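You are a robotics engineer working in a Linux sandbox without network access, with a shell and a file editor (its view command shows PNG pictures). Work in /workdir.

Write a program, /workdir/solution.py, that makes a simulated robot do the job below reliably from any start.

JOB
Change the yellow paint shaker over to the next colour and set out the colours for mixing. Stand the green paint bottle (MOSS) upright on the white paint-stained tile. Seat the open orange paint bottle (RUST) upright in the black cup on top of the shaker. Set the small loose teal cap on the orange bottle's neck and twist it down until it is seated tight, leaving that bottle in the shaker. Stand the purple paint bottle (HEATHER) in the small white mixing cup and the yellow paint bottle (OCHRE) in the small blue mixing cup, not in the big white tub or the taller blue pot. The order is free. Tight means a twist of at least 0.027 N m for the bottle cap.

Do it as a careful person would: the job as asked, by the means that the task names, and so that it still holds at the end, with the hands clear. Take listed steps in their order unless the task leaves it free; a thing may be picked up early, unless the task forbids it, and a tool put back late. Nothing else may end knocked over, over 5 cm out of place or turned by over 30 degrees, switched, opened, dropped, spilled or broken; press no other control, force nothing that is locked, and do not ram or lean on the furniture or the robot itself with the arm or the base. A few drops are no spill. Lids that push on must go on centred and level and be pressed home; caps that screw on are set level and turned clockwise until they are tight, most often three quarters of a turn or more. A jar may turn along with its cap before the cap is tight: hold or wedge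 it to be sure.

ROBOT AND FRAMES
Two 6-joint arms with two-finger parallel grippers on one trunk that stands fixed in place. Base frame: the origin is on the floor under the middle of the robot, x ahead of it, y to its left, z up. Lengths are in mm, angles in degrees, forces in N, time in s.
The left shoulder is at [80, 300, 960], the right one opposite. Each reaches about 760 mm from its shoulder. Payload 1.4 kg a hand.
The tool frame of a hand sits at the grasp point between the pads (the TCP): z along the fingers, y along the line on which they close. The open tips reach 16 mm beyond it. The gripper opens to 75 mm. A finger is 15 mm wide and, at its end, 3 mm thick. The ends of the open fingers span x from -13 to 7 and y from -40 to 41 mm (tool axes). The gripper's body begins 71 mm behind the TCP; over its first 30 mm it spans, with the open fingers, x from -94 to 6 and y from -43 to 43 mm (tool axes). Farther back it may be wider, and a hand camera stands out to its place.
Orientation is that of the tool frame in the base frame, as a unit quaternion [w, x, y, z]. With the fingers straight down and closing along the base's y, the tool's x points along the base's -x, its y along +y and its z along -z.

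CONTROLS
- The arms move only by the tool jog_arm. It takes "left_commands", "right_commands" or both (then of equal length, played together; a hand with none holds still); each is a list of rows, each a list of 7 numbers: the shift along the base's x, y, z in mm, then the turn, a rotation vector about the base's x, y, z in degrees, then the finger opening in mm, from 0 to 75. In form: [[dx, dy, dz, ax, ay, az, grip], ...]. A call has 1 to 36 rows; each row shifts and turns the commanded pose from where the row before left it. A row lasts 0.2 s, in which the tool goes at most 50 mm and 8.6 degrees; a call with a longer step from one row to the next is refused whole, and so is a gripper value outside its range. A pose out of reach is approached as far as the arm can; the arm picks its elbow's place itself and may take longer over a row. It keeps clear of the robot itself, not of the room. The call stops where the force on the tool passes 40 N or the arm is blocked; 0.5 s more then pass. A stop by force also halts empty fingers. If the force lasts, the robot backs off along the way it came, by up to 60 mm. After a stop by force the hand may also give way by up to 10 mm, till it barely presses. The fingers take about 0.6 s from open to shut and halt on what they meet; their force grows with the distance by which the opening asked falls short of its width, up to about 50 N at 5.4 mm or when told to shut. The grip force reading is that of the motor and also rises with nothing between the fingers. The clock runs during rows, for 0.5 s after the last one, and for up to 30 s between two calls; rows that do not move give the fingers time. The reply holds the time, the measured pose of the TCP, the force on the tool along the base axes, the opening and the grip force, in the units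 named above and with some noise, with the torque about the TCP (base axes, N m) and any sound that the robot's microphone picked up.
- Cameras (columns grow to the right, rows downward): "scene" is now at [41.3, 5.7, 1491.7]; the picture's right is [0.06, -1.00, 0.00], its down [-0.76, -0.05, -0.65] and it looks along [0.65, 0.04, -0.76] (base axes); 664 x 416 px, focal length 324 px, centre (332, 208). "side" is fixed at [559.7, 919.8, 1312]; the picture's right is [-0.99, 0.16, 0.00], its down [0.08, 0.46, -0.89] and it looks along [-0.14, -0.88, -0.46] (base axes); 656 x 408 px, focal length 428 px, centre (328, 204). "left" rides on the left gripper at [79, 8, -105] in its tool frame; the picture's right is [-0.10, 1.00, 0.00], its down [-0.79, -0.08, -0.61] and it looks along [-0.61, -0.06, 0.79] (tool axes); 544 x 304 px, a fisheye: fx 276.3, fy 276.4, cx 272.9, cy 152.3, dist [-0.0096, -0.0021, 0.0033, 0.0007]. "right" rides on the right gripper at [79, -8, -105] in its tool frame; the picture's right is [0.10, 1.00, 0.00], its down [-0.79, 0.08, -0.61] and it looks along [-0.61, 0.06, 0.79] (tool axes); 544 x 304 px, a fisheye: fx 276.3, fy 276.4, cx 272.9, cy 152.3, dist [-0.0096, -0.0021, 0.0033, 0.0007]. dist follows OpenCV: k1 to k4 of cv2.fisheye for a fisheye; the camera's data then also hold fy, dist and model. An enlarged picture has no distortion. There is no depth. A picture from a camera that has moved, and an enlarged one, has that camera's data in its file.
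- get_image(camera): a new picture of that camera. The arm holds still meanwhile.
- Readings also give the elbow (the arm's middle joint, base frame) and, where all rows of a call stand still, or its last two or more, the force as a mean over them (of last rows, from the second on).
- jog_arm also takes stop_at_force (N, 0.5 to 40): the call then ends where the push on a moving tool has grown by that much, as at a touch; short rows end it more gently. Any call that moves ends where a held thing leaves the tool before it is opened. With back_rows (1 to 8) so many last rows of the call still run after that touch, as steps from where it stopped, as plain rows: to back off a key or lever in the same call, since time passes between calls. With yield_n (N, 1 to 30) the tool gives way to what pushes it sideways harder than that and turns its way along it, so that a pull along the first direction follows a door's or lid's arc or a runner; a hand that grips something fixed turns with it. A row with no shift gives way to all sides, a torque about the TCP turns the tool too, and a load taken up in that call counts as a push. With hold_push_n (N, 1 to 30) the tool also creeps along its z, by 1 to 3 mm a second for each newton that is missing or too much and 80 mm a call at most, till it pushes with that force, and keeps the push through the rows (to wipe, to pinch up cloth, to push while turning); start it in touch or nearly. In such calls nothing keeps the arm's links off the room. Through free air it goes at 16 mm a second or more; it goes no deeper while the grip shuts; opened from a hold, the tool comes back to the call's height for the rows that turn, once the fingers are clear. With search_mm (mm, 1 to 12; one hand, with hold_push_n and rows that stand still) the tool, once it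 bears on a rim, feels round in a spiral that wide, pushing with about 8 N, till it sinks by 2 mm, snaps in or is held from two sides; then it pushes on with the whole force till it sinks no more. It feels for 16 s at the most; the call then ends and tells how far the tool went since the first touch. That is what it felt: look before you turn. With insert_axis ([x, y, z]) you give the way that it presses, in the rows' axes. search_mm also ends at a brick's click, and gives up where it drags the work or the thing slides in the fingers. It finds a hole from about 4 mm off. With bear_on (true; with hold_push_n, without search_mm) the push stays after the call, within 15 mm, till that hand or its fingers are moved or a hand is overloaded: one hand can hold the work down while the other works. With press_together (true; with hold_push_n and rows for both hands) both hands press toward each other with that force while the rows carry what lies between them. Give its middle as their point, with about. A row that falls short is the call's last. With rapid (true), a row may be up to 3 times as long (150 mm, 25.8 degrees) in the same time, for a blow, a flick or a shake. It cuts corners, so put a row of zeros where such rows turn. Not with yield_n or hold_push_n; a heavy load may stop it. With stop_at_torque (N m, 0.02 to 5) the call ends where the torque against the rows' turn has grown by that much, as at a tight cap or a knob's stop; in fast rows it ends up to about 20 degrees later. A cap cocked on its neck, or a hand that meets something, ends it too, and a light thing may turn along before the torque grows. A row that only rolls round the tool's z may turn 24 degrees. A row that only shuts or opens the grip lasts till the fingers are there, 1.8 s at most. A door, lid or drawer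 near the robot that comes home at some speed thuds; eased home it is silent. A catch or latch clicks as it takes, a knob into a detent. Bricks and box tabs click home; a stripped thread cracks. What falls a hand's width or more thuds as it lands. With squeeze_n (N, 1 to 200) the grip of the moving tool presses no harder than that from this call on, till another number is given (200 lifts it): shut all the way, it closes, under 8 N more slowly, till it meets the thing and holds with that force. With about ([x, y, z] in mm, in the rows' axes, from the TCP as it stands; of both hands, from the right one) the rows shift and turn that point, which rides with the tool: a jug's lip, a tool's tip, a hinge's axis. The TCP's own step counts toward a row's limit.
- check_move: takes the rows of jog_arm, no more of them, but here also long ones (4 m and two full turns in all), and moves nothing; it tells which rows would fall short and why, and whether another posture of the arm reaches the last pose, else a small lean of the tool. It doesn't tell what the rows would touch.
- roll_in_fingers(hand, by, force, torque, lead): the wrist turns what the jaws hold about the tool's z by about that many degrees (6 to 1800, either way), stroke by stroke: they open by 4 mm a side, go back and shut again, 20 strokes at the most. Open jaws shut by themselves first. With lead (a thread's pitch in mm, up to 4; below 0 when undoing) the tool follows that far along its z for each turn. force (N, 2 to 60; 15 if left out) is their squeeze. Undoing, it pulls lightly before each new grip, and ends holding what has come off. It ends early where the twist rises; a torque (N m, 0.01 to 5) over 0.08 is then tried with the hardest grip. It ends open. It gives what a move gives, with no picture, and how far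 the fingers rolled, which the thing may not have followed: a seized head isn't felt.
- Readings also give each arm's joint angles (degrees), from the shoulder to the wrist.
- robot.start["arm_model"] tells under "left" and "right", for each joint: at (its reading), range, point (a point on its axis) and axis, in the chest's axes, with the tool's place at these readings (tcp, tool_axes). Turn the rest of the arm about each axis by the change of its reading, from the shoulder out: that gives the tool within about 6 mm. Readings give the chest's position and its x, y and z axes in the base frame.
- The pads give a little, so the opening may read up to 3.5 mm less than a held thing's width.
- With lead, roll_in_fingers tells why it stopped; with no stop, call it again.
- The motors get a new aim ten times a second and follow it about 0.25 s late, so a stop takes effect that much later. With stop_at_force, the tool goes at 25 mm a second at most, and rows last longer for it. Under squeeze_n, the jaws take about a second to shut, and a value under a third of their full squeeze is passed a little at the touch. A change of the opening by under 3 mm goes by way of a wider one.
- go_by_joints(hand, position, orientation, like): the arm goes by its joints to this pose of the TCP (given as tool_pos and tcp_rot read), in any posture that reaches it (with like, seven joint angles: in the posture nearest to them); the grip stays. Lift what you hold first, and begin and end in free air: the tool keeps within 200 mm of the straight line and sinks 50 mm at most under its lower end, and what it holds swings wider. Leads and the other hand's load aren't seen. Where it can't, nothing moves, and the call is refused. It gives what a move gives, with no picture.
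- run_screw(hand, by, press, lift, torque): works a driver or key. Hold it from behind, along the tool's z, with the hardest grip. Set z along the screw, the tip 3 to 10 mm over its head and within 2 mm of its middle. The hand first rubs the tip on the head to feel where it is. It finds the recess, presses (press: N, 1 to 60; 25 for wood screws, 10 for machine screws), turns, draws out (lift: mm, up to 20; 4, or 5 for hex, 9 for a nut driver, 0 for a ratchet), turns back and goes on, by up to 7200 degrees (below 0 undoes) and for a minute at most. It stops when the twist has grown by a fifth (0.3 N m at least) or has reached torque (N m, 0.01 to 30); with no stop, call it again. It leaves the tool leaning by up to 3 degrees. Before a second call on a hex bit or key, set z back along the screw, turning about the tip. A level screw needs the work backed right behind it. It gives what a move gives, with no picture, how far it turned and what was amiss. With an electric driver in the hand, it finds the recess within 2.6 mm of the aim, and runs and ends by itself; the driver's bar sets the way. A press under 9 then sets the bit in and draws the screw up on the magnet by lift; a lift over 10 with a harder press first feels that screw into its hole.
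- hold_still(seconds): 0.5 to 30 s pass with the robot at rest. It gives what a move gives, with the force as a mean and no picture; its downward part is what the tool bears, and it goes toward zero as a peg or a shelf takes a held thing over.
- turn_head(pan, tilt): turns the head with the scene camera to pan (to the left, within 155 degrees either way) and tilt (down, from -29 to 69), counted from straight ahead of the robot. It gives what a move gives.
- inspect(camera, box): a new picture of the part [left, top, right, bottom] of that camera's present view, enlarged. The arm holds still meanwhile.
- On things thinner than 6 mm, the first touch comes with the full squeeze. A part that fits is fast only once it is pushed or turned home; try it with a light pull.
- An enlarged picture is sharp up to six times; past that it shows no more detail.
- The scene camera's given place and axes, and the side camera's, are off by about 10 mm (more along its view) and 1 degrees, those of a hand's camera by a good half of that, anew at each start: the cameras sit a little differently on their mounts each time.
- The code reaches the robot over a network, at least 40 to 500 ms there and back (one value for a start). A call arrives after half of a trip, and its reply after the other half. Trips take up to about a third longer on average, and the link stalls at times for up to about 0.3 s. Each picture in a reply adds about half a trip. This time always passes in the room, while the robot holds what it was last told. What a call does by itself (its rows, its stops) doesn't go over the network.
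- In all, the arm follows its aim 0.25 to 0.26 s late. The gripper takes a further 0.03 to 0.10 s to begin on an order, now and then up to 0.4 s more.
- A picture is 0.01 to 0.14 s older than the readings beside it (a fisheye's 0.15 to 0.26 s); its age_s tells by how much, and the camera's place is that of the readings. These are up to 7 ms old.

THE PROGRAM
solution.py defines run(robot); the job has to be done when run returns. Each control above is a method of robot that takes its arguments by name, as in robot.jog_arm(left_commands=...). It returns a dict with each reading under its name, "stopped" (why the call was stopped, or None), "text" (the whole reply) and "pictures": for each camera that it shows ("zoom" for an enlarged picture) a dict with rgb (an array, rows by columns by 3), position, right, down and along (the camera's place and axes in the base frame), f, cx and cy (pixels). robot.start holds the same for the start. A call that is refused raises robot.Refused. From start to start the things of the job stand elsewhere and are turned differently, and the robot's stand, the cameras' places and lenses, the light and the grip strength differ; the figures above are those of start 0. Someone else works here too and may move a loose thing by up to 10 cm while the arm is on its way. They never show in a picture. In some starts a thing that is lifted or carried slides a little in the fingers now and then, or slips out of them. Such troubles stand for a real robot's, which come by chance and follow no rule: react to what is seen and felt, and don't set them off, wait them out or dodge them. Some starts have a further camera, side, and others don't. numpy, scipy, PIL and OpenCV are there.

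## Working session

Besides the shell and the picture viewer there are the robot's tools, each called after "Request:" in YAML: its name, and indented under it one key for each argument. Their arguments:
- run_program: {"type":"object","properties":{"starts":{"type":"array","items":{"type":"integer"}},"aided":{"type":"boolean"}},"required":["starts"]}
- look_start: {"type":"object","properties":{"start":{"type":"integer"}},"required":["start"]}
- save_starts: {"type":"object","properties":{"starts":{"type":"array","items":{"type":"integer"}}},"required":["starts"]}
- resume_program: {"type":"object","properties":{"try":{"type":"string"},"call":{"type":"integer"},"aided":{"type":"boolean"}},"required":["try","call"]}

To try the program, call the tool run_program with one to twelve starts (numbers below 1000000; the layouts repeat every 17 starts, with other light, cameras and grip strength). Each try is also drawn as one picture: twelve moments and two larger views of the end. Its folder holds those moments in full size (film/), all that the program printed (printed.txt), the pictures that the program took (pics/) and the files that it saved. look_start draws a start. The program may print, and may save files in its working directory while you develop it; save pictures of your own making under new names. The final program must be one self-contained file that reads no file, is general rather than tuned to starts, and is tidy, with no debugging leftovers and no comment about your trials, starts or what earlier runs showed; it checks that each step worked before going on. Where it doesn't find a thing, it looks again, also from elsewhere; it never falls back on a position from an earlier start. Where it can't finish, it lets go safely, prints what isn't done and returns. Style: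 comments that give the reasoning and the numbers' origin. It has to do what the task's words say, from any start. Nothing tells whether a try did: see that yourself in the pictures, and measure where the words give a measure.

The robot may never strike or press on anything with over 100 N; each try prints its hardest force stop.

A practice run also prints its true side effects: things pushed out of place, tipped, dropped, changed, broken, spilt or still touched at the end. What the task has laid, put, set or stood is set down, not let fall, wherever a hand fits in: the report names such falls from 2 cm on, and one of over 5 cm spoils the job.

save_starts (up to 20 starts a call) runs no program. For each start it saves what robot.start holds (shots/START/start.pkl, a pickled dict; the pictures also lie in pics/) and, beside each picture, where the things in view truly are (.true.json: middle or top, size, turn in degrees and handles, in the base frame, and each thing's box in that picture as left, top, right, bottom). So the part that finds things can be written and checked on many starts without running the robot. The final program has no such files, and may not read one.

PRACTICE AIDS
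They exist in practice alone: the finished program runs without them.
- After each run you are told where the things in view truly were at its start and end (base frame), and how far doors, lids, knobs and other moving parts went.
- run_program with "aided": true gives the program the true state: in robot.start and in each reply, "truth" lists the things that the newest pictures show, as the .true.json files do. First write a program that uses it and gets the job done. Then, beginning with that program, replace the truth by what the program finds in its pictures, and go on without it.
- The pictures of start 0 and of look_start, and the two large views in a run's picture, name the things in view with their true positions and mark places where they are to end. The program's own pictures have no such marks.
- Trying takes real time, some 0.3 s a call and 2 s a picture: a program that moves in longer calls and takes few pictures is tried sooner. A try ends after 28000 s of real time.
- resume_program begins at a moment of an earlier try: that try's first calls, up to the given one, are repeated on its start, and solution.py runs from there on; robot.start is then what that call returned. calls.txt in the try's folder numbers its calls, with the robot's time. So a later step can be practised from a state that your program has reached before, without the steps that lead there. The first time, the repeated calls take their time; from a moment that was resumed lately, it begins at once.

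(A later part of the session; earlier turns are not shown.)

```bash
cd /workdir; ls; ls src exp runs; wc -l src/*.py exp/*.py; cat build.sh
```

```text
__pycache__
build.sh
cal006.pkl
exp
found008.pkl
mont.py
old
pics
replay.py
runs
shots
solution.py
src
start0
t_cal.py
t_col.py
t_find.py
t_hull.py
t_hull2.py
t_joint.py
t_pred.py
t_prof.py
t_prof2.py
t_two.py
truth.py
v
vw.py
exp:
common.py
e1.py
e2.py
e3.py
e4.py
e5.py
head4.py

runs:
002_start0
003_start0
003_start15
003_start4
004_start0
004_start15
004_start4
005_start0
005_start4
006_start1
006_start14
006_start16
006_start3
006_start5
006_start9
007_start0
008_start0
008_start12
008_start15
008_start2
008_start6
008_start9
009_start0
010_start0

src:
a_geometry.py
b_pictures.py
c_shapes.py
d_arm.py
dev.py
e_rig.py
   91 src/a_geometry.py
  195 src/b_pictures.py
  232 src/c_shapes.py
  248 src/d_arm.py
   31 src/dev.py
  207 src/e_rig.py
   12 exp/common.py
   10 exp/e1.py
   25 exp/e2.py
   23 exp/e3.py
   44 exp/e4.py
   13 exp/e5.py
   39 exp/head4.py
 1170 total
#!/bin/bash
# usage: build.sh [experiment file]   (development build, with recording)
cd /workdir; cat src/[a-z]_*.py $1 src/dev.py > solution.py; python3 -m py_compile solution.py
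```

```bash
cd /workdir; cat src/a_geometry.py src/b_pictures.py
```

```text
"""Change the paint shaker over to RUST and set the other colours out for mixing.

Units are mm, degrees, N and s. A pose is a 4 x 4 matrix in the base frame.
"""
from functools import cached_property
from itertools import combinations, product

import cv2
import numpy as np
from scipy.ndimage import gaussian_filter1d
from scipy.spatial import ConvexHull
from scipy.spatial.transform import Rotation

# The bench top is the level from which all heights are counted. The calibration
# moves cameras and arms to agree with it, so the figure is only a first guess.
BENCH = 800.0
UP = np.array([0.0, 0.0, 1.0])


class Setback(Exception):
    """A step did not work; the job takes a fresh look and tries again."""


# ---------------------------------------------------------------- geometry

def turn(vector):
    return Rotation.from_rotvec(vector, degrees=True).as_matrix()


def turn_vector(matrix):
    return Rotation.from_matrix(matrix).as_rotvec(degrees=True)


def unit(v):
    return v / np.linalg.norm(v, axis=-1, keepdims=True)


def make_pose(position, rotation=np.eye(3)):
    position = np.asarray(position, float)
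    pose = np.zeros(np.broadcast_shapes(position.shape[:-1], rotation.shape[:-2]) + (4, 4))
    pose[..., :3, :3], pose[..., :3, 3], pose[..., 3, 3] = rotation, position, 1
    return pose


def nudge(six):
    """The pose for a small shift and turn."""
    return make_pose(six[:3], turn(six[3:6]))


def shifted(pose, by):
    return make_pose(by) @ pose


def turned_about(pose, point, vector):
    return make_pose(point, turn(vector)) @ make_pose(-np.asarray(point)) @ pose


def transform(pose, points):
    return np.asarray(points) @ pose[:3, :3].T + pose[:3, 3]


def seen_from(pose, points):
    return (np.asarray(points) - pose[:3, 3]) @ pose[:3, :3]


def hand_axes(yaw, pitch):
    """Tool axes with level jaws: the fingers lean by pitch from straight down, toward yaw."""
    return turn([0, 0, yaw]) @ turn([0, -pitch, 0]) @ np.diag([-1.0, 1.0, -1.0])


def tilt_of(pose):
    return np.degrees(np.arccos(np.clip(pose[2, 2], -1, 1)))


def solve(residuals, spread, rounds=4, outlier=2.5):
    """Robust Gauss-Newton for parameters that are a priori 0 +- spread.

    The residuals come in standard deviations; those beyond `outlier` lose
    their weight. Returns the parameters and their standard deviations.
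    """
    spread = np.asarray(spread, float)
    y, eye = np.zeros(len(spread)), np.eye(len(spread))
    for k in range(rounds):
        r = residuals(y * spread)
        jacobian = np.array([residuals((y + 1e-4 * e) * spread) - r for e in eye]).T / 1e-4
        scale = max(outlier, 3 * np.median(np.abs(r))) if k < rounds - 1 else outlier
        weighted = jacobian.T / (1 + (r / scale) ** 2)
        normal = weighted @ jacobian + eye
        y -= np.linalg.solve(normal, weighted @ r + y)
    return y * spread, np.sqrt(np.diag(np.linalg.inv(normal))) * spread


# ---------------------------------------------------------------- pictures

def told_pose(picture):
    axes = np.array([picture["right"], picture["down"], picture["along"]]).T
    return make_pose(picture["position"], Rotation.from_matrix(axes).as_matrix())


# Each colour's log(red / green) + i log(green / blue) once the wood is balanced, from
# washed out by gloss to full: read off the things in head and hand pictures.
COLOURS = {"teal": (-0.13 + 0.02j, -0.46 - 0.08j), "blue": (-0.1 - 0.08j, -0.42 - 0.29j),
           "green": (-0.02 + 0.35j, -0.12 + 0.6j), "orange": (0.5 + 0.48j, 0.69 + 0.74j),
           "purple": (0.33 - 0.15j, 0.41 - 0.43j), "yellow": (0.3 + 0.62j, 0.37 + 0.93j),
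           "white": (0.02 + 0j, 0.14 + 0.17j), "wood": (0.21 + 0.28j, 0.27 + 0.37j),
           "mat": (0.6 - 0.3j, 0.9 - 0.48j)}
COLOUR_NAMES = [*COLOURS, "black"]


class View:
    """An enlarged, hence undistorted, picture with the best known pose of its camera."""

    def __init__(self, picture, camera):
        self.camera, self.rgb, self.f = camera, picture["rgb"], picture["f"]
        self.centre = np.array([picture["cx"], picture["cy"]]) - 0.5
        self.pose = self.told = told_pose(picture)
        self.gain = np.ones(3)
        self.screens = []  # the robot's own parts as they stood, each a (Solid, pose)

    @property
    def eye(self):
        return self.pose[:3, 3]

    @cached_property
    def tones(self):
        """Log colours, in which a shadow shifts all three alike; the offset tames dark noise."""
        return np.log(cv2.GaussianBlur((self.rgb * self.gain).astype(np.float32), (0, 0), 0.7) + 12)

    @cached_property
    def colours(self):
        red, green, blue = cv2.split(self.tones)
        hue = red - green + 1j * (green - blue)
        nearest = np.argmin([abs(hue - pale - np.clip(((hue - pale) / (full - pale)).real, 0, 1) * (full - pale))
                             for pale, full in COLOURS.values()], axis=0)
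        dull = np.isin(nearest, [COLOUR_NAMES.index("white"), COLOUR_NAMES.index("wood")])
        return np.where(dull & (green < np.log(72)), COLOUR_NAMES.index("black"), nearest)

    def colours_at(self, pixels):
        u, v = np.moveaxis(np.clip(pixels + 0.5, 0, np.array(self.rgb.shape[1::-1]) - 1).astype(int), -1, 0)
        return self.colours[v, u]

    def shows(self, points, screens=()):
        """Which points lie in the picture with no part of the robot, nor a further screen, before them."""
        seen = self.contains(self.project(points), 3)
        for solid, pose in [*self.screens, *screens]:
            seen &= ~solid.hides(seen_from(pose, points), seen_from(pose, self.eye))
        return seen

    def project(self, points):
        local = seen_from(self.pose, points)
        return self.centre + self.f * local[..., :2] / np.maximum(local[..., 2:], 1.0)

    def rays(self, pixels):
        """Directions in the camera's own axes."""
        flat = (np.asarray(pixels, float) - self.centre) / self.f
        return np.concatenate([flat, np.ones_like(flat[..., :1])], -1)

    def hit(self, pixels, height):
        return meet_level(self.pose, self.rays(pixels), height)

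    def contains(self, pixels, border=1):
        size = np.array(self.rgb.shape[1::-1])
        return ((pixels >= border) & (pixels <= size - 1 - border)).all(-1)


def stitch(views):
    """Join equal enlargements from one camera pose; the first is top left, the last bottom right."""
    first = views[0]
    size = (first.centre - views[-1].centre + first.rgb.shape[1::-1]).astype(int)
    rgb = np.zeros((size[1], size[0], 3), np.uint8)
    for view in views:
        cv2.warpAffine(view.rgb, np.c_[np.eye(2), first.centre - view.centre], size, rgb,
                       cv2.INTER_LINEAR, cv2.BORDER_TRANSPARENT)
    first.rgb = rgb
    return first


def meet_level(camera, rays, height):
    """Where rays, given in a camera's axes, meet a level plane."""
    rays = rays @ camera[:3, :3].T
    return camera[:3, 3] + rays * ((height - camera[2, 3]) / rays[..., 2])[..., None]


class GrainMap:
    """The bench's wood grain and the cutting mat's grid, seen from above at 1 mm a pixel.

    A hand camera's picture laid over this map tells where the hand truly is,
    which the motors' readings do only to a centimetre and several degrees.
    """

    CORNER, SIZE = np.array([200, -700]), (800, 1450)
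    MAT_THICKNESS = 2.0  # from the mat's parallax against the wood

    def __init__(self, view):
        cells = np.moveaxis(np.indices(self.SIZE), 0, -1) + self.CORNER
        self.points = np.dstack([cells, np.full(self.SIZE, BENCH)])
        self.camera = view.pose
        seen, *layers = self.from_above(view)
        self.grain, self.wood, self.mat = (layer * seen for layer in layers)

    def from_above(self, view):
        pixels = view.project(self.points).astype(np.float32)
        rgb = cv2.remap(cv2.GaussianBlur(view.rgb, (0, 0), 0.6), pixels, None, cv2.INTER_LINEAR)
        # A band-pass of the log brightness, scaled to equal contrast, ignores shadows.
        grain = np.log(rgb.sum(2, dtype=np.float32) + 20)
        grain = cv2.GaussianBlur(grain, (0, 0), 0.8) - cv2.GaussianBlur(grain, (0, 0), 3.5)
        grain /= np.sqrt(cv2.GaussianBlur(grain * grain, (0, 0), 5) + 2e-5)
        hue, saturation, value = cv2.split(cv2.cvtColor(cv2.blur(rgb, (3, 3)), cv2.COLOR_RGB2HSV))
        wood = (hue > 5) & (hue < 24) & (saturation > 45) & (saturation < 165) & (value > 65)
        mat = (hue > 150) & (hue < 176) & (saturation > 100) & (value > 80)
        return view.contains(pixels, 7), grain, wood, mat

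    def match(self, view, reach, half, count):
        """Seek about `count` patches of the view in the map, up to `reach` mm off.

        Returns for each its ray in the view, its true place and a 2 x 2 weight:
        grain fixes a patch far better across its lines than along them.
        """
        seen, grain, wood, mat = self.from_above(view)
        pixel_length = ((self.points - view.eye) ** 2).sum(2) / (view.eye[2] - BENCH) / view.f
        usable = seen & (wood | mat) & (self.wood | self.mat) & (pixel_length < 3)
        usable = cv2.blur(usable.astype(np.float32), (2 * half + 1,) * 2) > 0.97
        wide = half + reach
        usable[:wide] = usable[-wide:] = usable[:, :wide] = usable[:, -wide:] = False
        stride = max(6, int(np.sqrt(usable.sum() / count)))
        cells, found, weights = [], [], []
        for i, j in np.argwhere(usable[::stride, ::stride]) * stride:
            score = cv2.matchTemplate(self.grain[i - wide:i + wide + 1, j - wide:j + wide + 1],
                                      grain[i - half:i + half + 1, j - half:j + half + 1],
                                      cv2.TM_CCOEFF_NORMED)
            a, b = np.unravel_index(score.argmax(), score.shape)
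            if score[a, b] < 0.35 or min(a, b) == 0 or max(a, b) == 2 * reach:
                continue
            s = score[a - 1:a + 2, b - 1:b + 2].astype(float)
            skew = (s[0, 2] + s[2, 0] - s[0, 0] - s[2, 2]) / 4
            bend = np.array([[2 * s[1, 1] - s[0, 1] - s[2, 1], skew],
                             [skew, 2 * s[1, 1] - s[1, 0] - s[1, 2]]])
            if np.linalg.det(bend) < 1e-5:
                continue
            peak = np.linalg.solve(bend, [(s[2, 1] - s[0, 1]) / 2, (s[1, 2] - s[1, 0]) / 2])
            cell = (i + a - reach, j + b - reach)
            cells.append(self.points[i, j])
            found.append([*(self.CORNER + cell + peak), BENCH, self.mat[cell]])
            # 0.15 is the scatter that is left when a picture's pose is fitted freely.
            weights.append(np.linalg.cholesky(bend / (1.03 - s[1, 1])).T / 0.15)
        if len(found) < 15:
            return None
        found = np.array(found)
        map_rays = transform(np.linalg.inv(self.camera), found[:, :3])
        places = meet_level(self.camera, map_rays, BENCH + self.MAT_THICKNESS * found[:, 3])
        return view.rays(view.project(cells)), places, np.array(weights)

    def register(self, view, pivot, spread, reaches):
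        """Correct the view's pose, which may be off by `spread` (mm, degrees) about `pivot`.

        Returns the matches that agree, or None, with the pose as it was.
        """
        first = view.pose

        def camera(x):
            return shifted(turned_about(first, pivot, x[3:]), x[:3])

        for reach in reaches:
            matches = self.match(view, reach, 18 if reach > 5 else 12, 150)
            if matches is None:
                break
            if reach > 10:  # a wide search also finds look-alikes of a patch
                guess = meet_level(view.pose, matches[0], BENCH)[:, :2]
                _, agree = cv2.findHomography(guess, matches[1][:, :2].copy(), cv2.RANSAC, 3.0)
                if agree is None or agree.sum() < 15:
                    break
                matches = [m[agree.ravel() > 0] for m in matches]
            x, _ = solve(lambda x: grain_misfit(camera(x), *matches).ravel(), np.repeat(spread, 3), 6)
            view.pose = camera(x)
        else:
            agree = np.abs(grain_misfit(view.pose, *matches)).max(1) < 3
            if agree.sum() >= 20 and agree.mean() > 0.6:
                return [m[agree] for m in matches]
        view.pose = first
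        return None


def grain_misfit(camera, rays, places, weights):
    miss = meet_level(camera, rays, places[:, 2]) - places
    return np.einsum("nij,nj->ni", weights, miss[:, :2])
```

```bash
cd /workdir; cat src/c_shapes.py
```

```text
# ---------------------------------------------------------------- shapes

class Shape:
    """A thing turned on a lathe: nodes of (height, radius, colour up to the next node).

    The nodes run from the middle of the foot, up the outside, to the axis again.
    """

    def __init__(self, *nodes, hollow=False):
        self.nodes, self.hollow = nodes, hollow
        self.z, self.r = np.array([node[:2] for node in nodes], float).T
        self.colours = np.array([COLOUR_NAMES.index(node[2]) for node in nodes[:-1]])
        self.normals = unit(np.c_[np.diff(self.z), -np.diff(self.r)])  # (outward, up)
        self.lengths = np.hypot(np.diff(self.z), np.diff(self.r))
        self.height, self.radius = self.z.max(), self.r.max()
        self.size = np.hypot(self.height / 2, self.radius)

    def raised(self, by):
        return [(z + by, *rest) for z, *rest in self.nodes[1:]]

    def spots(self, k, along, angles):
        """Points on the k-th band, at a fraction along it and an angle round the axis."""
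        along, angles = np.broadcast_arrays(along, angles)
        z, r = (v[k] + along.ravel() * (v[k + 1] - v[k]) for v in (self.z, self.r))
        return np.c_[r * np.cos(angles.ravel()), r * np.sin(angles.ravel()), z]

    @cached_property
    def skin(self):
        """Evenly spread points of the surface, with their normals and colours."""
        step, points, bands = self.radius / 4, [], []
        for k, length in enumerate(self.lengths):
            for along in evenly(length / step):
                radius = self.r[k] + along * (self.r[k + 1] - self.r[k])
                points.append(self.spots(k, along, 2 * np.pi * evenly(2 * np.pi * radius / step)))
                bands += [k] * len(points[-1])
        points, normals = np.vstack(points), self.normals[bands]
        return points, np.c_[unit(points[:, :2]) * normals[:, :1], normals[:, 1]], self.colours[bands]

    def hides(self, points, eye):
        """Whether the shape itself stands between its points and the eye."""
        steps = np.arange(1.0, 2 * self.size, 0.5)
        probes = points[:, None] + unit(eye - points)[:, None] * steps[:, None]
        top = self.z.argmax() + 1
        depth = np.interp(probes[..., 2], self.z[1:top], self.r[1:top], -1, -1) - np.hypot(*probes.T[:2]).T
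        return ((depth > 0.1) & (depth < (1.2 if self.hollow else np.inf))).any(1)

    def face(self, eye):
        """The skin's points that an eye sees, their colours and their shares of the sight."""
        points, normals, colours = self.skin
        share = (normals * unit(eye - points)).sum(1)
        seen = share > 0.3
        seen[seen] = ~self.hides(points[seen], eye)
        return points[seen], colours[seen], share[seen]

    def edges(self, eye):
        """The outline and the borders between colours that an eye sees.

        Returns points, directions along the edge, and the colours to the edge's
        left and right as the eye sees it (-1 for whatever lies behind).
        """
        heading, distance = np.arctan2(eye[1], eye[0]), np.hypot(*eye[:2])
        outward, up = self.normals.T
        # A band faces the eye within this angle of the heading, or beyond it on a cup's inside.
        cosine = (self.r[:-1] - up * (eye[2] - self.z[:-1]) / (outward + 1e-9)) / distance
        limit, step, found = np.arccos(np.clip(cosine, -1, 1)), np.sqrt(self.radius) / 3, []

        def faces(k, angles):
            return (np.abs(angles) < limit[k]) == (outward[k] >= 0)

        for k, length in enumerate(self.lengths):
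            for side in (-1, 1) if abs(cosine[k]) < 1 and outward[k] > 0 else ():
                along = evenly(length / step)
                points, onward = (self.spots(k, along + d, heading + side * limit[k]) for d in (0, side))
                found.append((points, unit(onward - points), [self.colours[k], -1]))
            if k > 0:
                angles = 2 * np.pi * (evenly(2 * np.pi * self.r[k] / step) - 0.5)
                sides = np.where([faces(k, angles), faces(k - 1, angles)], self.colours[[k, k - 1], None], -1).T
                border = sides[:, 0] != sides[:, 1]
                points, sides = self.spots(k, 0, heading + angles[border]), sides[border]
                found.append((points, np.cross(UP, points) / self.r[k], sides))
        points, directions = (np.vstack([part[i] for part in found]) for i in (0, 1))
        sides = np.vstack([np.broadcast_to(part[2], (len(part[0]), 2)) for part in found])
        seen = ~self.hides(points, eye)
        return points[seen], directions[seen], sides[seen]


def evenly(count):
    """The middles of about `count` equal parts of 0..1."""
    count = max(1, round(count))
    return (np.arange(count) + 0.5) / count


# The profiles are measured in side-on pictures from a calibrated hand camera.
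CAP = Shape((0, 0, "teal"), (0, 8.6, "teal"), (9.6, 8.65, "teal"), (13.5, 5.5, "teal"), (21.9, 4.15, "teal"), (21.9, 0))
CAP_SEAT = 51.0  # the height of a tight cap's rim over the bottle's foot
SHAKER = Shape((0, 0, "black"), (0, 50, "black"), (2.8, 49.9, "yellow"), (34.5, 47.1, "yellow"), (56, 30.2, "yellow"),
               (56, 17.3, "black"), (60, 17.7, "black"), (71.3, 20.8, "black"), (73.2, 18.8, "black"), (73.2, 0))
SHAKER_FLOOR, CUP_FLOOR, TILE_TOP = 66.0, 3.0, 7.0


def bottle_shape(colour, capped):
    body = [(0, 0, colour), (0, 11, colour), (1.5, 12.2, colour), (3.5, 12.5, "white"), (6.5, 12.6, colour),
            (10, 12.7, "white"), (18.2, 12.7, "black"), (21.3, 12.4, colour), (41.3, 12.3, "white"),
            (45, 12.15, "white"), (48.7, 10.3, "white")]
    nozzle = [(50.5, 6.5, "white"), (55.3, 6.6, "white"), (55.3, 3.9, "white"), (68.6, 1.5, "white"), (68.6, 0)]
    return Shape(*body, *(CAP.raised(CAP_SEAT) if capped else nozzle))


def cup_shape(colour):
    return Shape((0, 0, colour), (0, 18.4, colour), (42.3, 23.8, colour), (42.3, 22.7, colour),
                 (CUP_FLOOR, 17.4, colour), (CUP_FLOOR, 0), hollow=True)


class Solid:
    """A convex part of the robot."""

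    def __init__(self, corners):
        corners = np.array(corners, float)
        self.planes = np.unique(ConvexHull(corners).equations.round(5), axis=0)
        on = np.abs(self.heights(corners)) < 0.01
        self.rim = np.vstack([np.linspace(corners[a], corners[b], 2 + int(np.linalg.norm(corners[a] - corners[b]) / 8))
                              for a, b in combinations(range(len(corners)), 2) if (on[a] & on[b]).sum() >= 2])

    @classmethod
    def box(cls, *spans):
        return cls(list(product(*spans)))

    def heights(self, points):
        return points @ self.planes[:, :3].T + self.planes[:, 3]

    def distances(self, points):
        """Never more than the true distances; below zero inside."""
        return self.heights(points).max(-1)

    def hides(self, points, eye):
        """Whether the line from each point to the eye is, somewhere, behind all the faces."""
        near, far = self.heights(points), self.heights(eye)
        crossing = near / (near - far + 1e-9)
        enters = np.where(near >= far, crossing, 0).max(-1, initial=0.01)
        return (enters < np.where(near < far, crossing, 1).min(-1, initial=0.9)) & (far.max() > 20)


# ---------------------------------------------------------------- finding shapes in pictures

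def edge_probes(shape, pose, view, screens=()):
    """The edges that the view should show: points, pixels, pixels a mm to their right, colours."""
    points, directions, sides = shape.edges(seen_from(pose, view.eye))
    seen = view.shows(transform(pose, points), screens)
    placed = transform(pose, points[seen])
    pixels = view.project(placed)
    along = unit(view.project(transform(pose, (points + 0.1 * directions)[seen])) - pixels)
    scale = view.f / seen_from(view.pose, placed)[:, 2:]
    return points[seen], pixels, along[:, ::-1] * [-1, 1] * scale, sides[seen]


def likeness(shape, pose, view, shifts=np.zeros((1, 3)), screens=()):
    """For each shift of the pose, up to 1: the shape's colours are there, and end where it ends."""
    points, colours, share = shape.face(seen_from(pose, view.eye))
    points = transform(pose, points)
    share = share * view.shows(points, screens) / share.sum()
    rim, _, right, sides = edge_probes(shape, pose, view, screens)
    outline = (sides < 0).any(1)
    if share.sum() < 0.15 or outline.sum() < 8:
        return np.zeros(len(shifts))
    inside = (view.colours_at(view.project(points + shifts[:, None])) == colours) @ share / share.sum()
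    beyond = view.project(transform(pose, rim) + shifts[:, None]) + right * np.where(sides[:, 1:] < 0, 3, -3)
    return inside - 0.7 * (view.colours_at(beyond) == sides.max(1))[:, outline].mean(1)


def find_edges(shape, pose, view, reach, screens=()):
    """Seek each edge up to `reach` mm to its sides. Returns points, pixels found and pixels a mm across."""
    points, pixels, right, sides = edge_probes(shape, pose, view, screens)
    if len(points) == 0:
        return points, pixels, right
    step = max(0.05, 0.4 / np.linalg.norm(right, axis=1).mean())
    aside = round(2.5 / step)  # gloss discolours the last millimetre or two before an outline
    across = np.arange(-round(reach / step) - aside, round(reach / step) + aside + 1) * step
    lines = (pixels[:, None] + right[:, None] * across[:, None]).astype(np.float32)
    rgb = np.exp(cv2.remap(view.tones, lines, None, cv2.INTER_LINEAR))
    strength = np.linalg.norm(gaussian_filter1d(rgb, 2, axis=1, order=1), axis=2)
    strength *= (strength >= np.roll(strength, 1, 1)) & (strength >= np.roll(strength, -1, 1))
    strength, colours = strength[:, aside:-aside], view.colours_at(lines)
    for side, sign in ((sides[:, :1], 1), (sides[:, 1:], -1)):  # each colour must be on its own side
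        count = np.cumsum(colours == side, axis=1)
        excess = sign * (2 * count[:, aside:-aside] - count[:, :-2 * aside] - count[:, 2 * aside:]) / aside
        strength *= np.where(side < 0, 1, np.clip(4 * excess - 0.6, 0, 1))
    found = strength.max(1) > 0.8
    pixels = pixels + right * across[aside + strength.argmax(1), None]
    return points[found], pixels[found], right[found]


def fit_shape(shape, pose, views, spread, frame=None, reaches=(5, 3, 1.5, 1), screens=()):
    """Move a pose until the shape's edges lie on those in the views.

    `spread` tells how far it may be off, as shifts and turns in the axes of `frame`.
    """
    frame = make_pose(pose[:3, 3]) if frame is None else frame
    free = np.flatnonzero(spread)
    local = np.linalg.inv(frame) @ pose

    def moved(x):
        return frame @ nudge(x @ np.eye(6)[free]) @ local

    def residuals(x):
        misses = [((view.project(transform(moved(x), points)) - pixels) * right).sum(1) / (right ** 2).sum(1)
                  for view, (points, pixels, right) in zip(views, edges)]
        return np.concatenate(misses) / 0.2  # mm by which an edge and the profiles are uncertain

    for reach in reaches:
        edges = [find_edges(shape, pose, view, reach, screens) for view in views]
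        if sum(len(points) for points, _, _ in edges) < 10:
            break
        pose = moved(solve(residuals, np.array(spread, float)[free], 6, 1.5 * reach)[0])
    return pose


def search(shape, colour, view, places, rotation=np.eye(3)):
    """The best likeness of a shape of mainly this colour among many places, and its pose."""
    spine = np.linspace(0, shape.height, 6)[:, None] * rotation[:, 2]
    pixels = view.project(places[:, None] + spine)
    places = places[(view.contains(pixels) & (view.colours_at(pixels) == COLOUR_NAMES.index(colour))).any(1)]
    # Within a hand's width a shape looks much the same, so its outline is worked out once.
    _, plots = np.unique(places // max(60, 3 * shape.radius), axis=0, return_inverse=True)
    best = 0.0, None
    for plot in np.unique(plots):
        near = places[plots.ravel() == plot]
        scores = likeness(shape, make_pose(near.mean(0), rotation), view, near - near.mean(0))
        if scores.max() > best[0]:
            best = scores.max(), make_pose(near[scores.argmax()], rotation)
    return best
```

```bash
cd /workdir; cat src/d_arm.py
```

```text
# ---------------------------------------------------------------- arms

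class Arm:
    """One arm: its kinematics as read and as they truly are, and its motion."""

    JOINTS = [0, 1, 3, 4, 5, 6]  # the readings' third joint is a dummy
    # Measured by laying hand pictures over the grain map: the gears' play to
    # either side, and the wrist's sag when the hand sticks out level.
    PLAY = np.array([0.15, 0.04, 0.01, 0.02, 0.05, 0.03])
    WRIST_SAG = 0.6
    # Measured by moving single joints: how far each comes to rest behind its aim.
    TRAIL = np.array([0.22, 0.68, 0.30, 0.25, 0.30, 0.25])
    # How far the six joint zeros, the camera's mount and the shoulder's mount may be off.
    ERROR_SPREAD = np.r_[2, 1, 0.4, 2.5, 2.5, 2.5, 6, 6, 8, 0.5, 0.5, 0.5, 1, 1.5, 2, 0.3, 1, 0.1]

    # The hand's parts in tool axes, carved from its outlines in head pictures. A finger
    # is a wedge, given from its inner face outward.
    FINGER = np.array([(x, y, 16) for x in (6.5, -6.5) for y in (0, 3)] + [(6.5, 27, -48), (-94, 0, -52), (-94, 27, -52)]
                      + [(x, y, -68) for x in (6.5, -94) for y in (0, 27)])
    FINGERS = {1: Solid(FINGER), -1: Solid(FINGER * [1, -1, 1])}
    HAND = [Solid.box((-94, 6), (-43, 43), (-108, -62)), Solid.box((-76, -12), (-32, 32), (-200, -108)),
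            Solid.box((-14, 70), (-14, 14), (-130, -114)), Solid.box((68, 103), (-24, 24), (-138, -104))]
    WRIST, FOREARM = Solid.box((-40, 40), (-40, 40), (-35, 110)), Solid.box((-260, 35), (-40, 40), (-70, 35))

    def __init__(self, rig, side):
        self.rig, self.side = rig, side
        self.outward = 1 if side == "left" else -1
        start = rig.robot.start
        model = start["arm_model"][side]
        at, self.limits, points, axes = (np.array(model[k], float)[self.JOINTS]
                                         for k in ("at", "range", "point", "axis"))
        # The links, each in its own axes; with all of them level the tool points down.
        points = np.vstack([points, model["tcp"]]) + start["chest position"]
        points[4] = points[5] = points[5] + axes[5] * ((points[4] - points[5]) @ axes[5])
        self.shoulder = points[0]
        self.links = [r.T @ (b - a) for r, a, b in zip(self.link_axes(at), points, points[1:])]
        self.mount = np.linalg.inv(self.read_pose(at)) @ told_pose(start["pictures"][side])
        self.error = np.zeros(len(self.ERROR_SPREAD))
        self.slack, self.drift = np.zeros(6), np.zeros(3)
        self.angles = at
        self.note(start)
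        self.aim, self.opening = self.angles.copy(), 75.0
        self.load = self.grasp = None  # the thing held, and its pose in the tool frame

    # -- kinematics

    def link_axes(self, q):
        def about(axis, angle):
            return turn(np.multiply.outer(angle, np.eye(3)[axis]))

        q = np.moveaxis(np.asarray(q), -1, 0)
        swing = about(2, -self.outward * q[0])
        wrist = swing @ about(1, q[1] + q[2] + q[3] - 180)
        lean = wrist @ about(0, self.outward * (q[4] - 90))
        return [swing, swing @ about(1, q[1]), swing @ about(1, q[1] + q[2] - 90), wrist, lean,
                lean @ about(2, self.outward * q[5]) @ hand_axes(0, 0)]

    def link_poses(self, q):
        """Each link's axes at its far end; the last is the tool."""
        place, poses = self.shoulder, []
        for axes, link in zip(self.link_axes(q), self.links):
            place = place + axes @ link
            poses.append(make_pose(place, axes))
        return poses

    def read_pose(self, q):
        """The tool pose that the robot would report at these joint angles."""
        return self.link_poses(q)[-1]

    def read_angles(self, pose):
        """The inverse of read_pose with the elbow up; NaN out of reach."""
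        axes = pose[..., :3, :3]
        wrist = pose[..., :3, 3] - axes @ self.links[5] - self.shoulder
        swing = np.degrees(np.arctan2(wrist[..., 1], wrist[..., 0]))
        m = turn(np.multiply.outer(-swing, UP)) @ axes @ hand_axes(0, 0)
        pitch = np.arctan2(m[..., 0, 2], m[..., 2, 2])
        lean, roll = -np.arcsin(m[..., 1, 2]), np.arctan2(m[..., 1, 0], m[..., 1, 1])
        # In the arm's plane a vector is z + i x, so that a joint multiplies by exp(i angle).
        base, upper, fore, short = (link[2] + 1j * link[0] for link in self.links[:4])
        span = wrist[..., 2] + 1j * np.hypot(wrist[..., 0], wrist[..., 1]) - base - short * np.exp(1j * pitch)
        cosine = (abs(span) ** 2 - abs(upper) ** 2 - abs(fore) ** 2) / (2 * abs(upper * fore))
        elbow = np.arccos(np.where(abs(cosine) <= 1, cosine, np.nan)) - np.angle(fore / upper)
        with np.errstate(invalid="ignore"):
            lift = np.angle(span / (upper + fore * np.exp(1j * elbow)))
        lift, elbow, pitch, lean, roll = np.degrees([lift, elbow, pitch, lean, roll])
        return np.stack([-self.outward * swing, lift, elbow + 90, pitch - lift - elbow + 90,
                         self.outward * lean + 90, self.outward * roll], -1)

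    def sag(self, q):
        """The two wrist joints give under the hand's weight."""
        sag = np.zeros_like(q)
        pitch, lean = np.radians(180 - q[..., 1:4].sum(-1)), np.radians(q[..., 4] - 90)
        sag[..., 3] = self.WRIST_SAG * np.sin(pitch)
        sag[..., 4] = -self.WRIST_SAG * np.sin(lean) * np.cos(pitch)
        return sag

    def stand(self, error):
        return make_pose(self.shoulder) @ nudge(error[12:]) @ make_pose(-self.shoulder)

    def modelled_pose(self, q, error):
        return self.stand(error) @ self.read_pose(q + error[:6] + self.sag(q))

    def camera_mount(self, error):
        return shifted(turned_about(self.mount, self.mount[:3, 3], error[9:12]), error[6:9])

    @property
    def pose(self):
        """Where the tool truly is."""
        return shifted(self.modelled_pose(self.angles + self.slack, self.error), self.drift)

    def angles_for(self, pose):
        """The joint angles, play aside, that truly bring the tool to a pose."""
        pose = np.linalg.inv(self.stand(self.error)) @ shifted(pose, -self.drift)
        q = self.read_angles(pose) - self.error[:6]
        return q - self.sag(q - self.sag(q))

    def parts(self, q=None, gap=None):
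        """The fingers, hand, wrist and forearm, each with its true pose, as they stand or would."""
        q, gap = self.angles + self.slack if q is None else q, self.gap if gap is None else gap
        *_, forearm, wrist, _, tool = shifted(self.stand(self.error), self.drift) @ self.link_poses(q + self.error[:6] + self.sag(q))
        return ([(finger, tool @ make_pose([0, side * gap / 2, 0])) for side, finger in self.FINGERS.items()]
                + [(solid, tool) for solid in self.HAND] + [(self.WRIST, wrist), (self.FOREARM, forearm)])

    def leeway(self, q):
        """Degrees to the nearest joint limit; a straight elbow counts as one."""
        straight = 90 - np.degrees(np.arctan2(self.links[2][0], self.links[2][2]))
        room = np.minimum(q - self.limits[:, 0], self.limits[:, 1] - q).min(-1)
        return np.nan_to_num(np.minimum(room, (q[..., 2] - straight - 12) / 1.5), nan=-99)

    # -- motion

    def note(self, reply):
        """Take in new readings. The angles come in tenths of a degree, too coarse
        at arm's length, so they are trimmed to agree with the tool's position."""
        q = np.array(reply[self.side + "_joint angles"], float)[self.JOINTS]
        miss = reply[self.side + "_tool_pos"] - self.read_pose(q)[:3, 3]
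        self.pass_through(q + np.linalg.pinv(self.jacobian(q)[:3], 0.03) @ miss)
        self.gap = reply[self.side + "_finger_gap"]
        self.force = np.array(reply[self.side + "_force"])

    def pass_through(self, q):
        """A link follows its motor only once the gear's play is taken up."""
        self.slack = np.clip(self.slack - (q - self.angles), -self.PLAY, self.PLAY)
        self.angles = q

    def jacobian(self, q):
        """The tool's shift and turn for a degree of each joint."""
        here, moved = self.read_pose(q), self.read_pose(q + 0.01 * np.eye(6))
        return np.c_[moved[:, :3, 3] - here[:3, 3], turn_vector(moved[:, :3, :3] @ here[:3, :3].T)].T / 0.01

    def send(self, aims, **options):
        """Play a list of joint aims, one to a row."""
        for k in range(0, len(aims), 36):
            poses = self.read_pose(np.vstack([self.aim, aims[k:k + 36]]))
            turns = turn_vector(poses[1:, :3, :3] @ poses[:-1, :3, :3].transpose(0, 2, 1))
            rows = np.c_[np.diff(poses[:, :3, 3], axis=0), turns, np.full(len(turns), self.opening)]
            reply = self.rig.call("jog_arm", **{self.side + "_commands": rows.tolist()}, **options)
            self.aim = np.array(aims[k:k + 36][-1])
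            short = np.linalg.norm(poses[-1, :3, 3] - reply[self.side + "_tool_pos"])
            if reply["stopped"] or short > 16:  # friction alone leaves up to a centimetre
                self.aim = self.angles.copy()
                raise Setback(f"the {self.side} arm stopped: {reply['stopped'] or 'it fell short'}")
        return reply

    def rows_along(self, path, step):
        """Cut a path through joint angles into rows of `step` mm, slower at both ends."""
        path = np.array(path)
        fine = np.vstack([np.linspace(a, b, 20, endpoint=False) for a, b in zip(path, path[1:])] + [path[-1]])
        poses = self.read_pose(fine)
        shifts = np.linalg.norm(np.diff(poses[:, :3, 3], axis=0), axis=1)
        turns = np.linalg.norm(turn_vector(poses[1:, :3, :3] @ poses[:-1, :3, :3].transpose(0, 2, 1)), axis=1)
        rows = np.r_[0, np.cumsum(np.maximum(shifts / step, turns / 6.5) + 1e-9)]
        speed = np.ones(int(np.ceil(rows[-1])) + 2)
        speed[0], speed[-2:] = 0.5, (0.7, 0.3)
        marks = np.cumsum(speed) / speed.sum() * rows[-1]
        return np.array([np.interp(marks, rows, joint) for joint in fine.T]).T

    def follow(self, path, step=30.0):
        """Go through a list of joint angles, each joint aimed ahead by what it trails."""
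        start = self.angles + self.slack
        rows = self.rows_along([start, *path], step)
        lead = np.clip((self.aim - self.angles) / self.TRAIL, -1, 1)
        slack, aims = self.slack, []
        for row, move in zip(rows, np.diff(np.vstack([start, rows]), axis=0)):
            lead = np.clip(lead + move / 0.1, -1, 1)
            slack = np.clip(slack - move / 0.1 * self.PLAY, -self.PLAY, self.PLAY)
            aims.append(row - slack + lead * self.TRAIL)
        for row in rows[:-3]:
            self.pass_through(row)
        self.send(aims)

    def line_to(self, goal, start=None):
        """Joint angles along the straight line to a pose."""
        start = self.pose if start is None else start
        shift = goal[:3, 3] - start[:3, 3]
        swing = turn_vector(goal[:3, :3] @ start[:3, :3].T)
        count = 2 + int(max(np.linalg.norm(shift) / 12, np.linalg.norm(swing) / 6))
        part = np.linspace(0, 1, count)[1:, None]
        return self.angles_for(make_pose(start[:3, 3] + part * shift, turn(part * swing) @ start[:3, :3]))

    def glide(self, goal, step=10.0):
        path = self.line_to(goal)
        if self.leeway(path).min() < 0.5:
            raise Setback(f"the {self.side} arm cannot reach along that line")
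        self.follow(path, step)

    def settle(self, goal, within=(0.8, 1.2), tries=10):
        """Trim the tool's place until it is `within` (sideways, in height) of the goal.

        The joints stick and then jump by 0.1 to 0.4 degrees, so only those that have
        something to gain are moved, and one that stays stuck is urged more each time.
        """
        urge = np.zeros(6)
        for k in range(tries + 1):
            pose = self.pose
            miss = np.r_[goal[:3, 3] - pose[:3, 3], turn_vector(goal[:3, :3] @ pose[:3, :3].T)]
            if np.hypot(*miss[:2]) < within[0] and abs(miss[2]) < within[1] and np.abs(miss[3:]).max() < 1.2:
                return True
            if k == tries:
                return False
            weight = 1 / np.array([within[0], within[0], within[1], 0.9, 0.9, 0.9])
            move = fewest_joints(self.jacobian(self.angles) * weight[:, None], miss * weight)
            way, before = np.sign(move), self.angles
            urge = np.where(urge * way > 0, urge, 0)
            slack = np.where(way == 0, self.slack, -way * self.PLAY)
            aim = before + move + self.slack - slack + 0.75 * way * self.TRAIL + urge
            self.send([np.where(way == 0, before + 0.5 * (self.aim - before), aim)])
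            urge = np.where(np.abs(self.angles - before) < 0.4 * np.abs(move), urge + 0.12 * way, urge)

    def set_jaws(self, opening, squeeze=200):
        self.opening = opening
        self.send([self.aim] * 2, squeeze_n=squeeze)


def fewest_joints(jacobian, miss):
    """The joint moves that best remove a miss, when each joint moved adds its own scatter."""
    best, best_cost = None, np.inf
    for choice in range(1, 64):
        used = (choice >> np.arange(6)) % 2 == 1
        part = jacobian[:, used]
        move = np.zeros(6)
        move[used] = np.linalg.solve(part.T @ part + 0.05 * np.eye(used.sum()), part.T @ miss)
        cost = ((jacobian @ move - miss) ** 2).sum() + ((0.1 * part) ** 2).sum()
        if cost < best_cost:
            best, best_cost = move, cost
    return best
```

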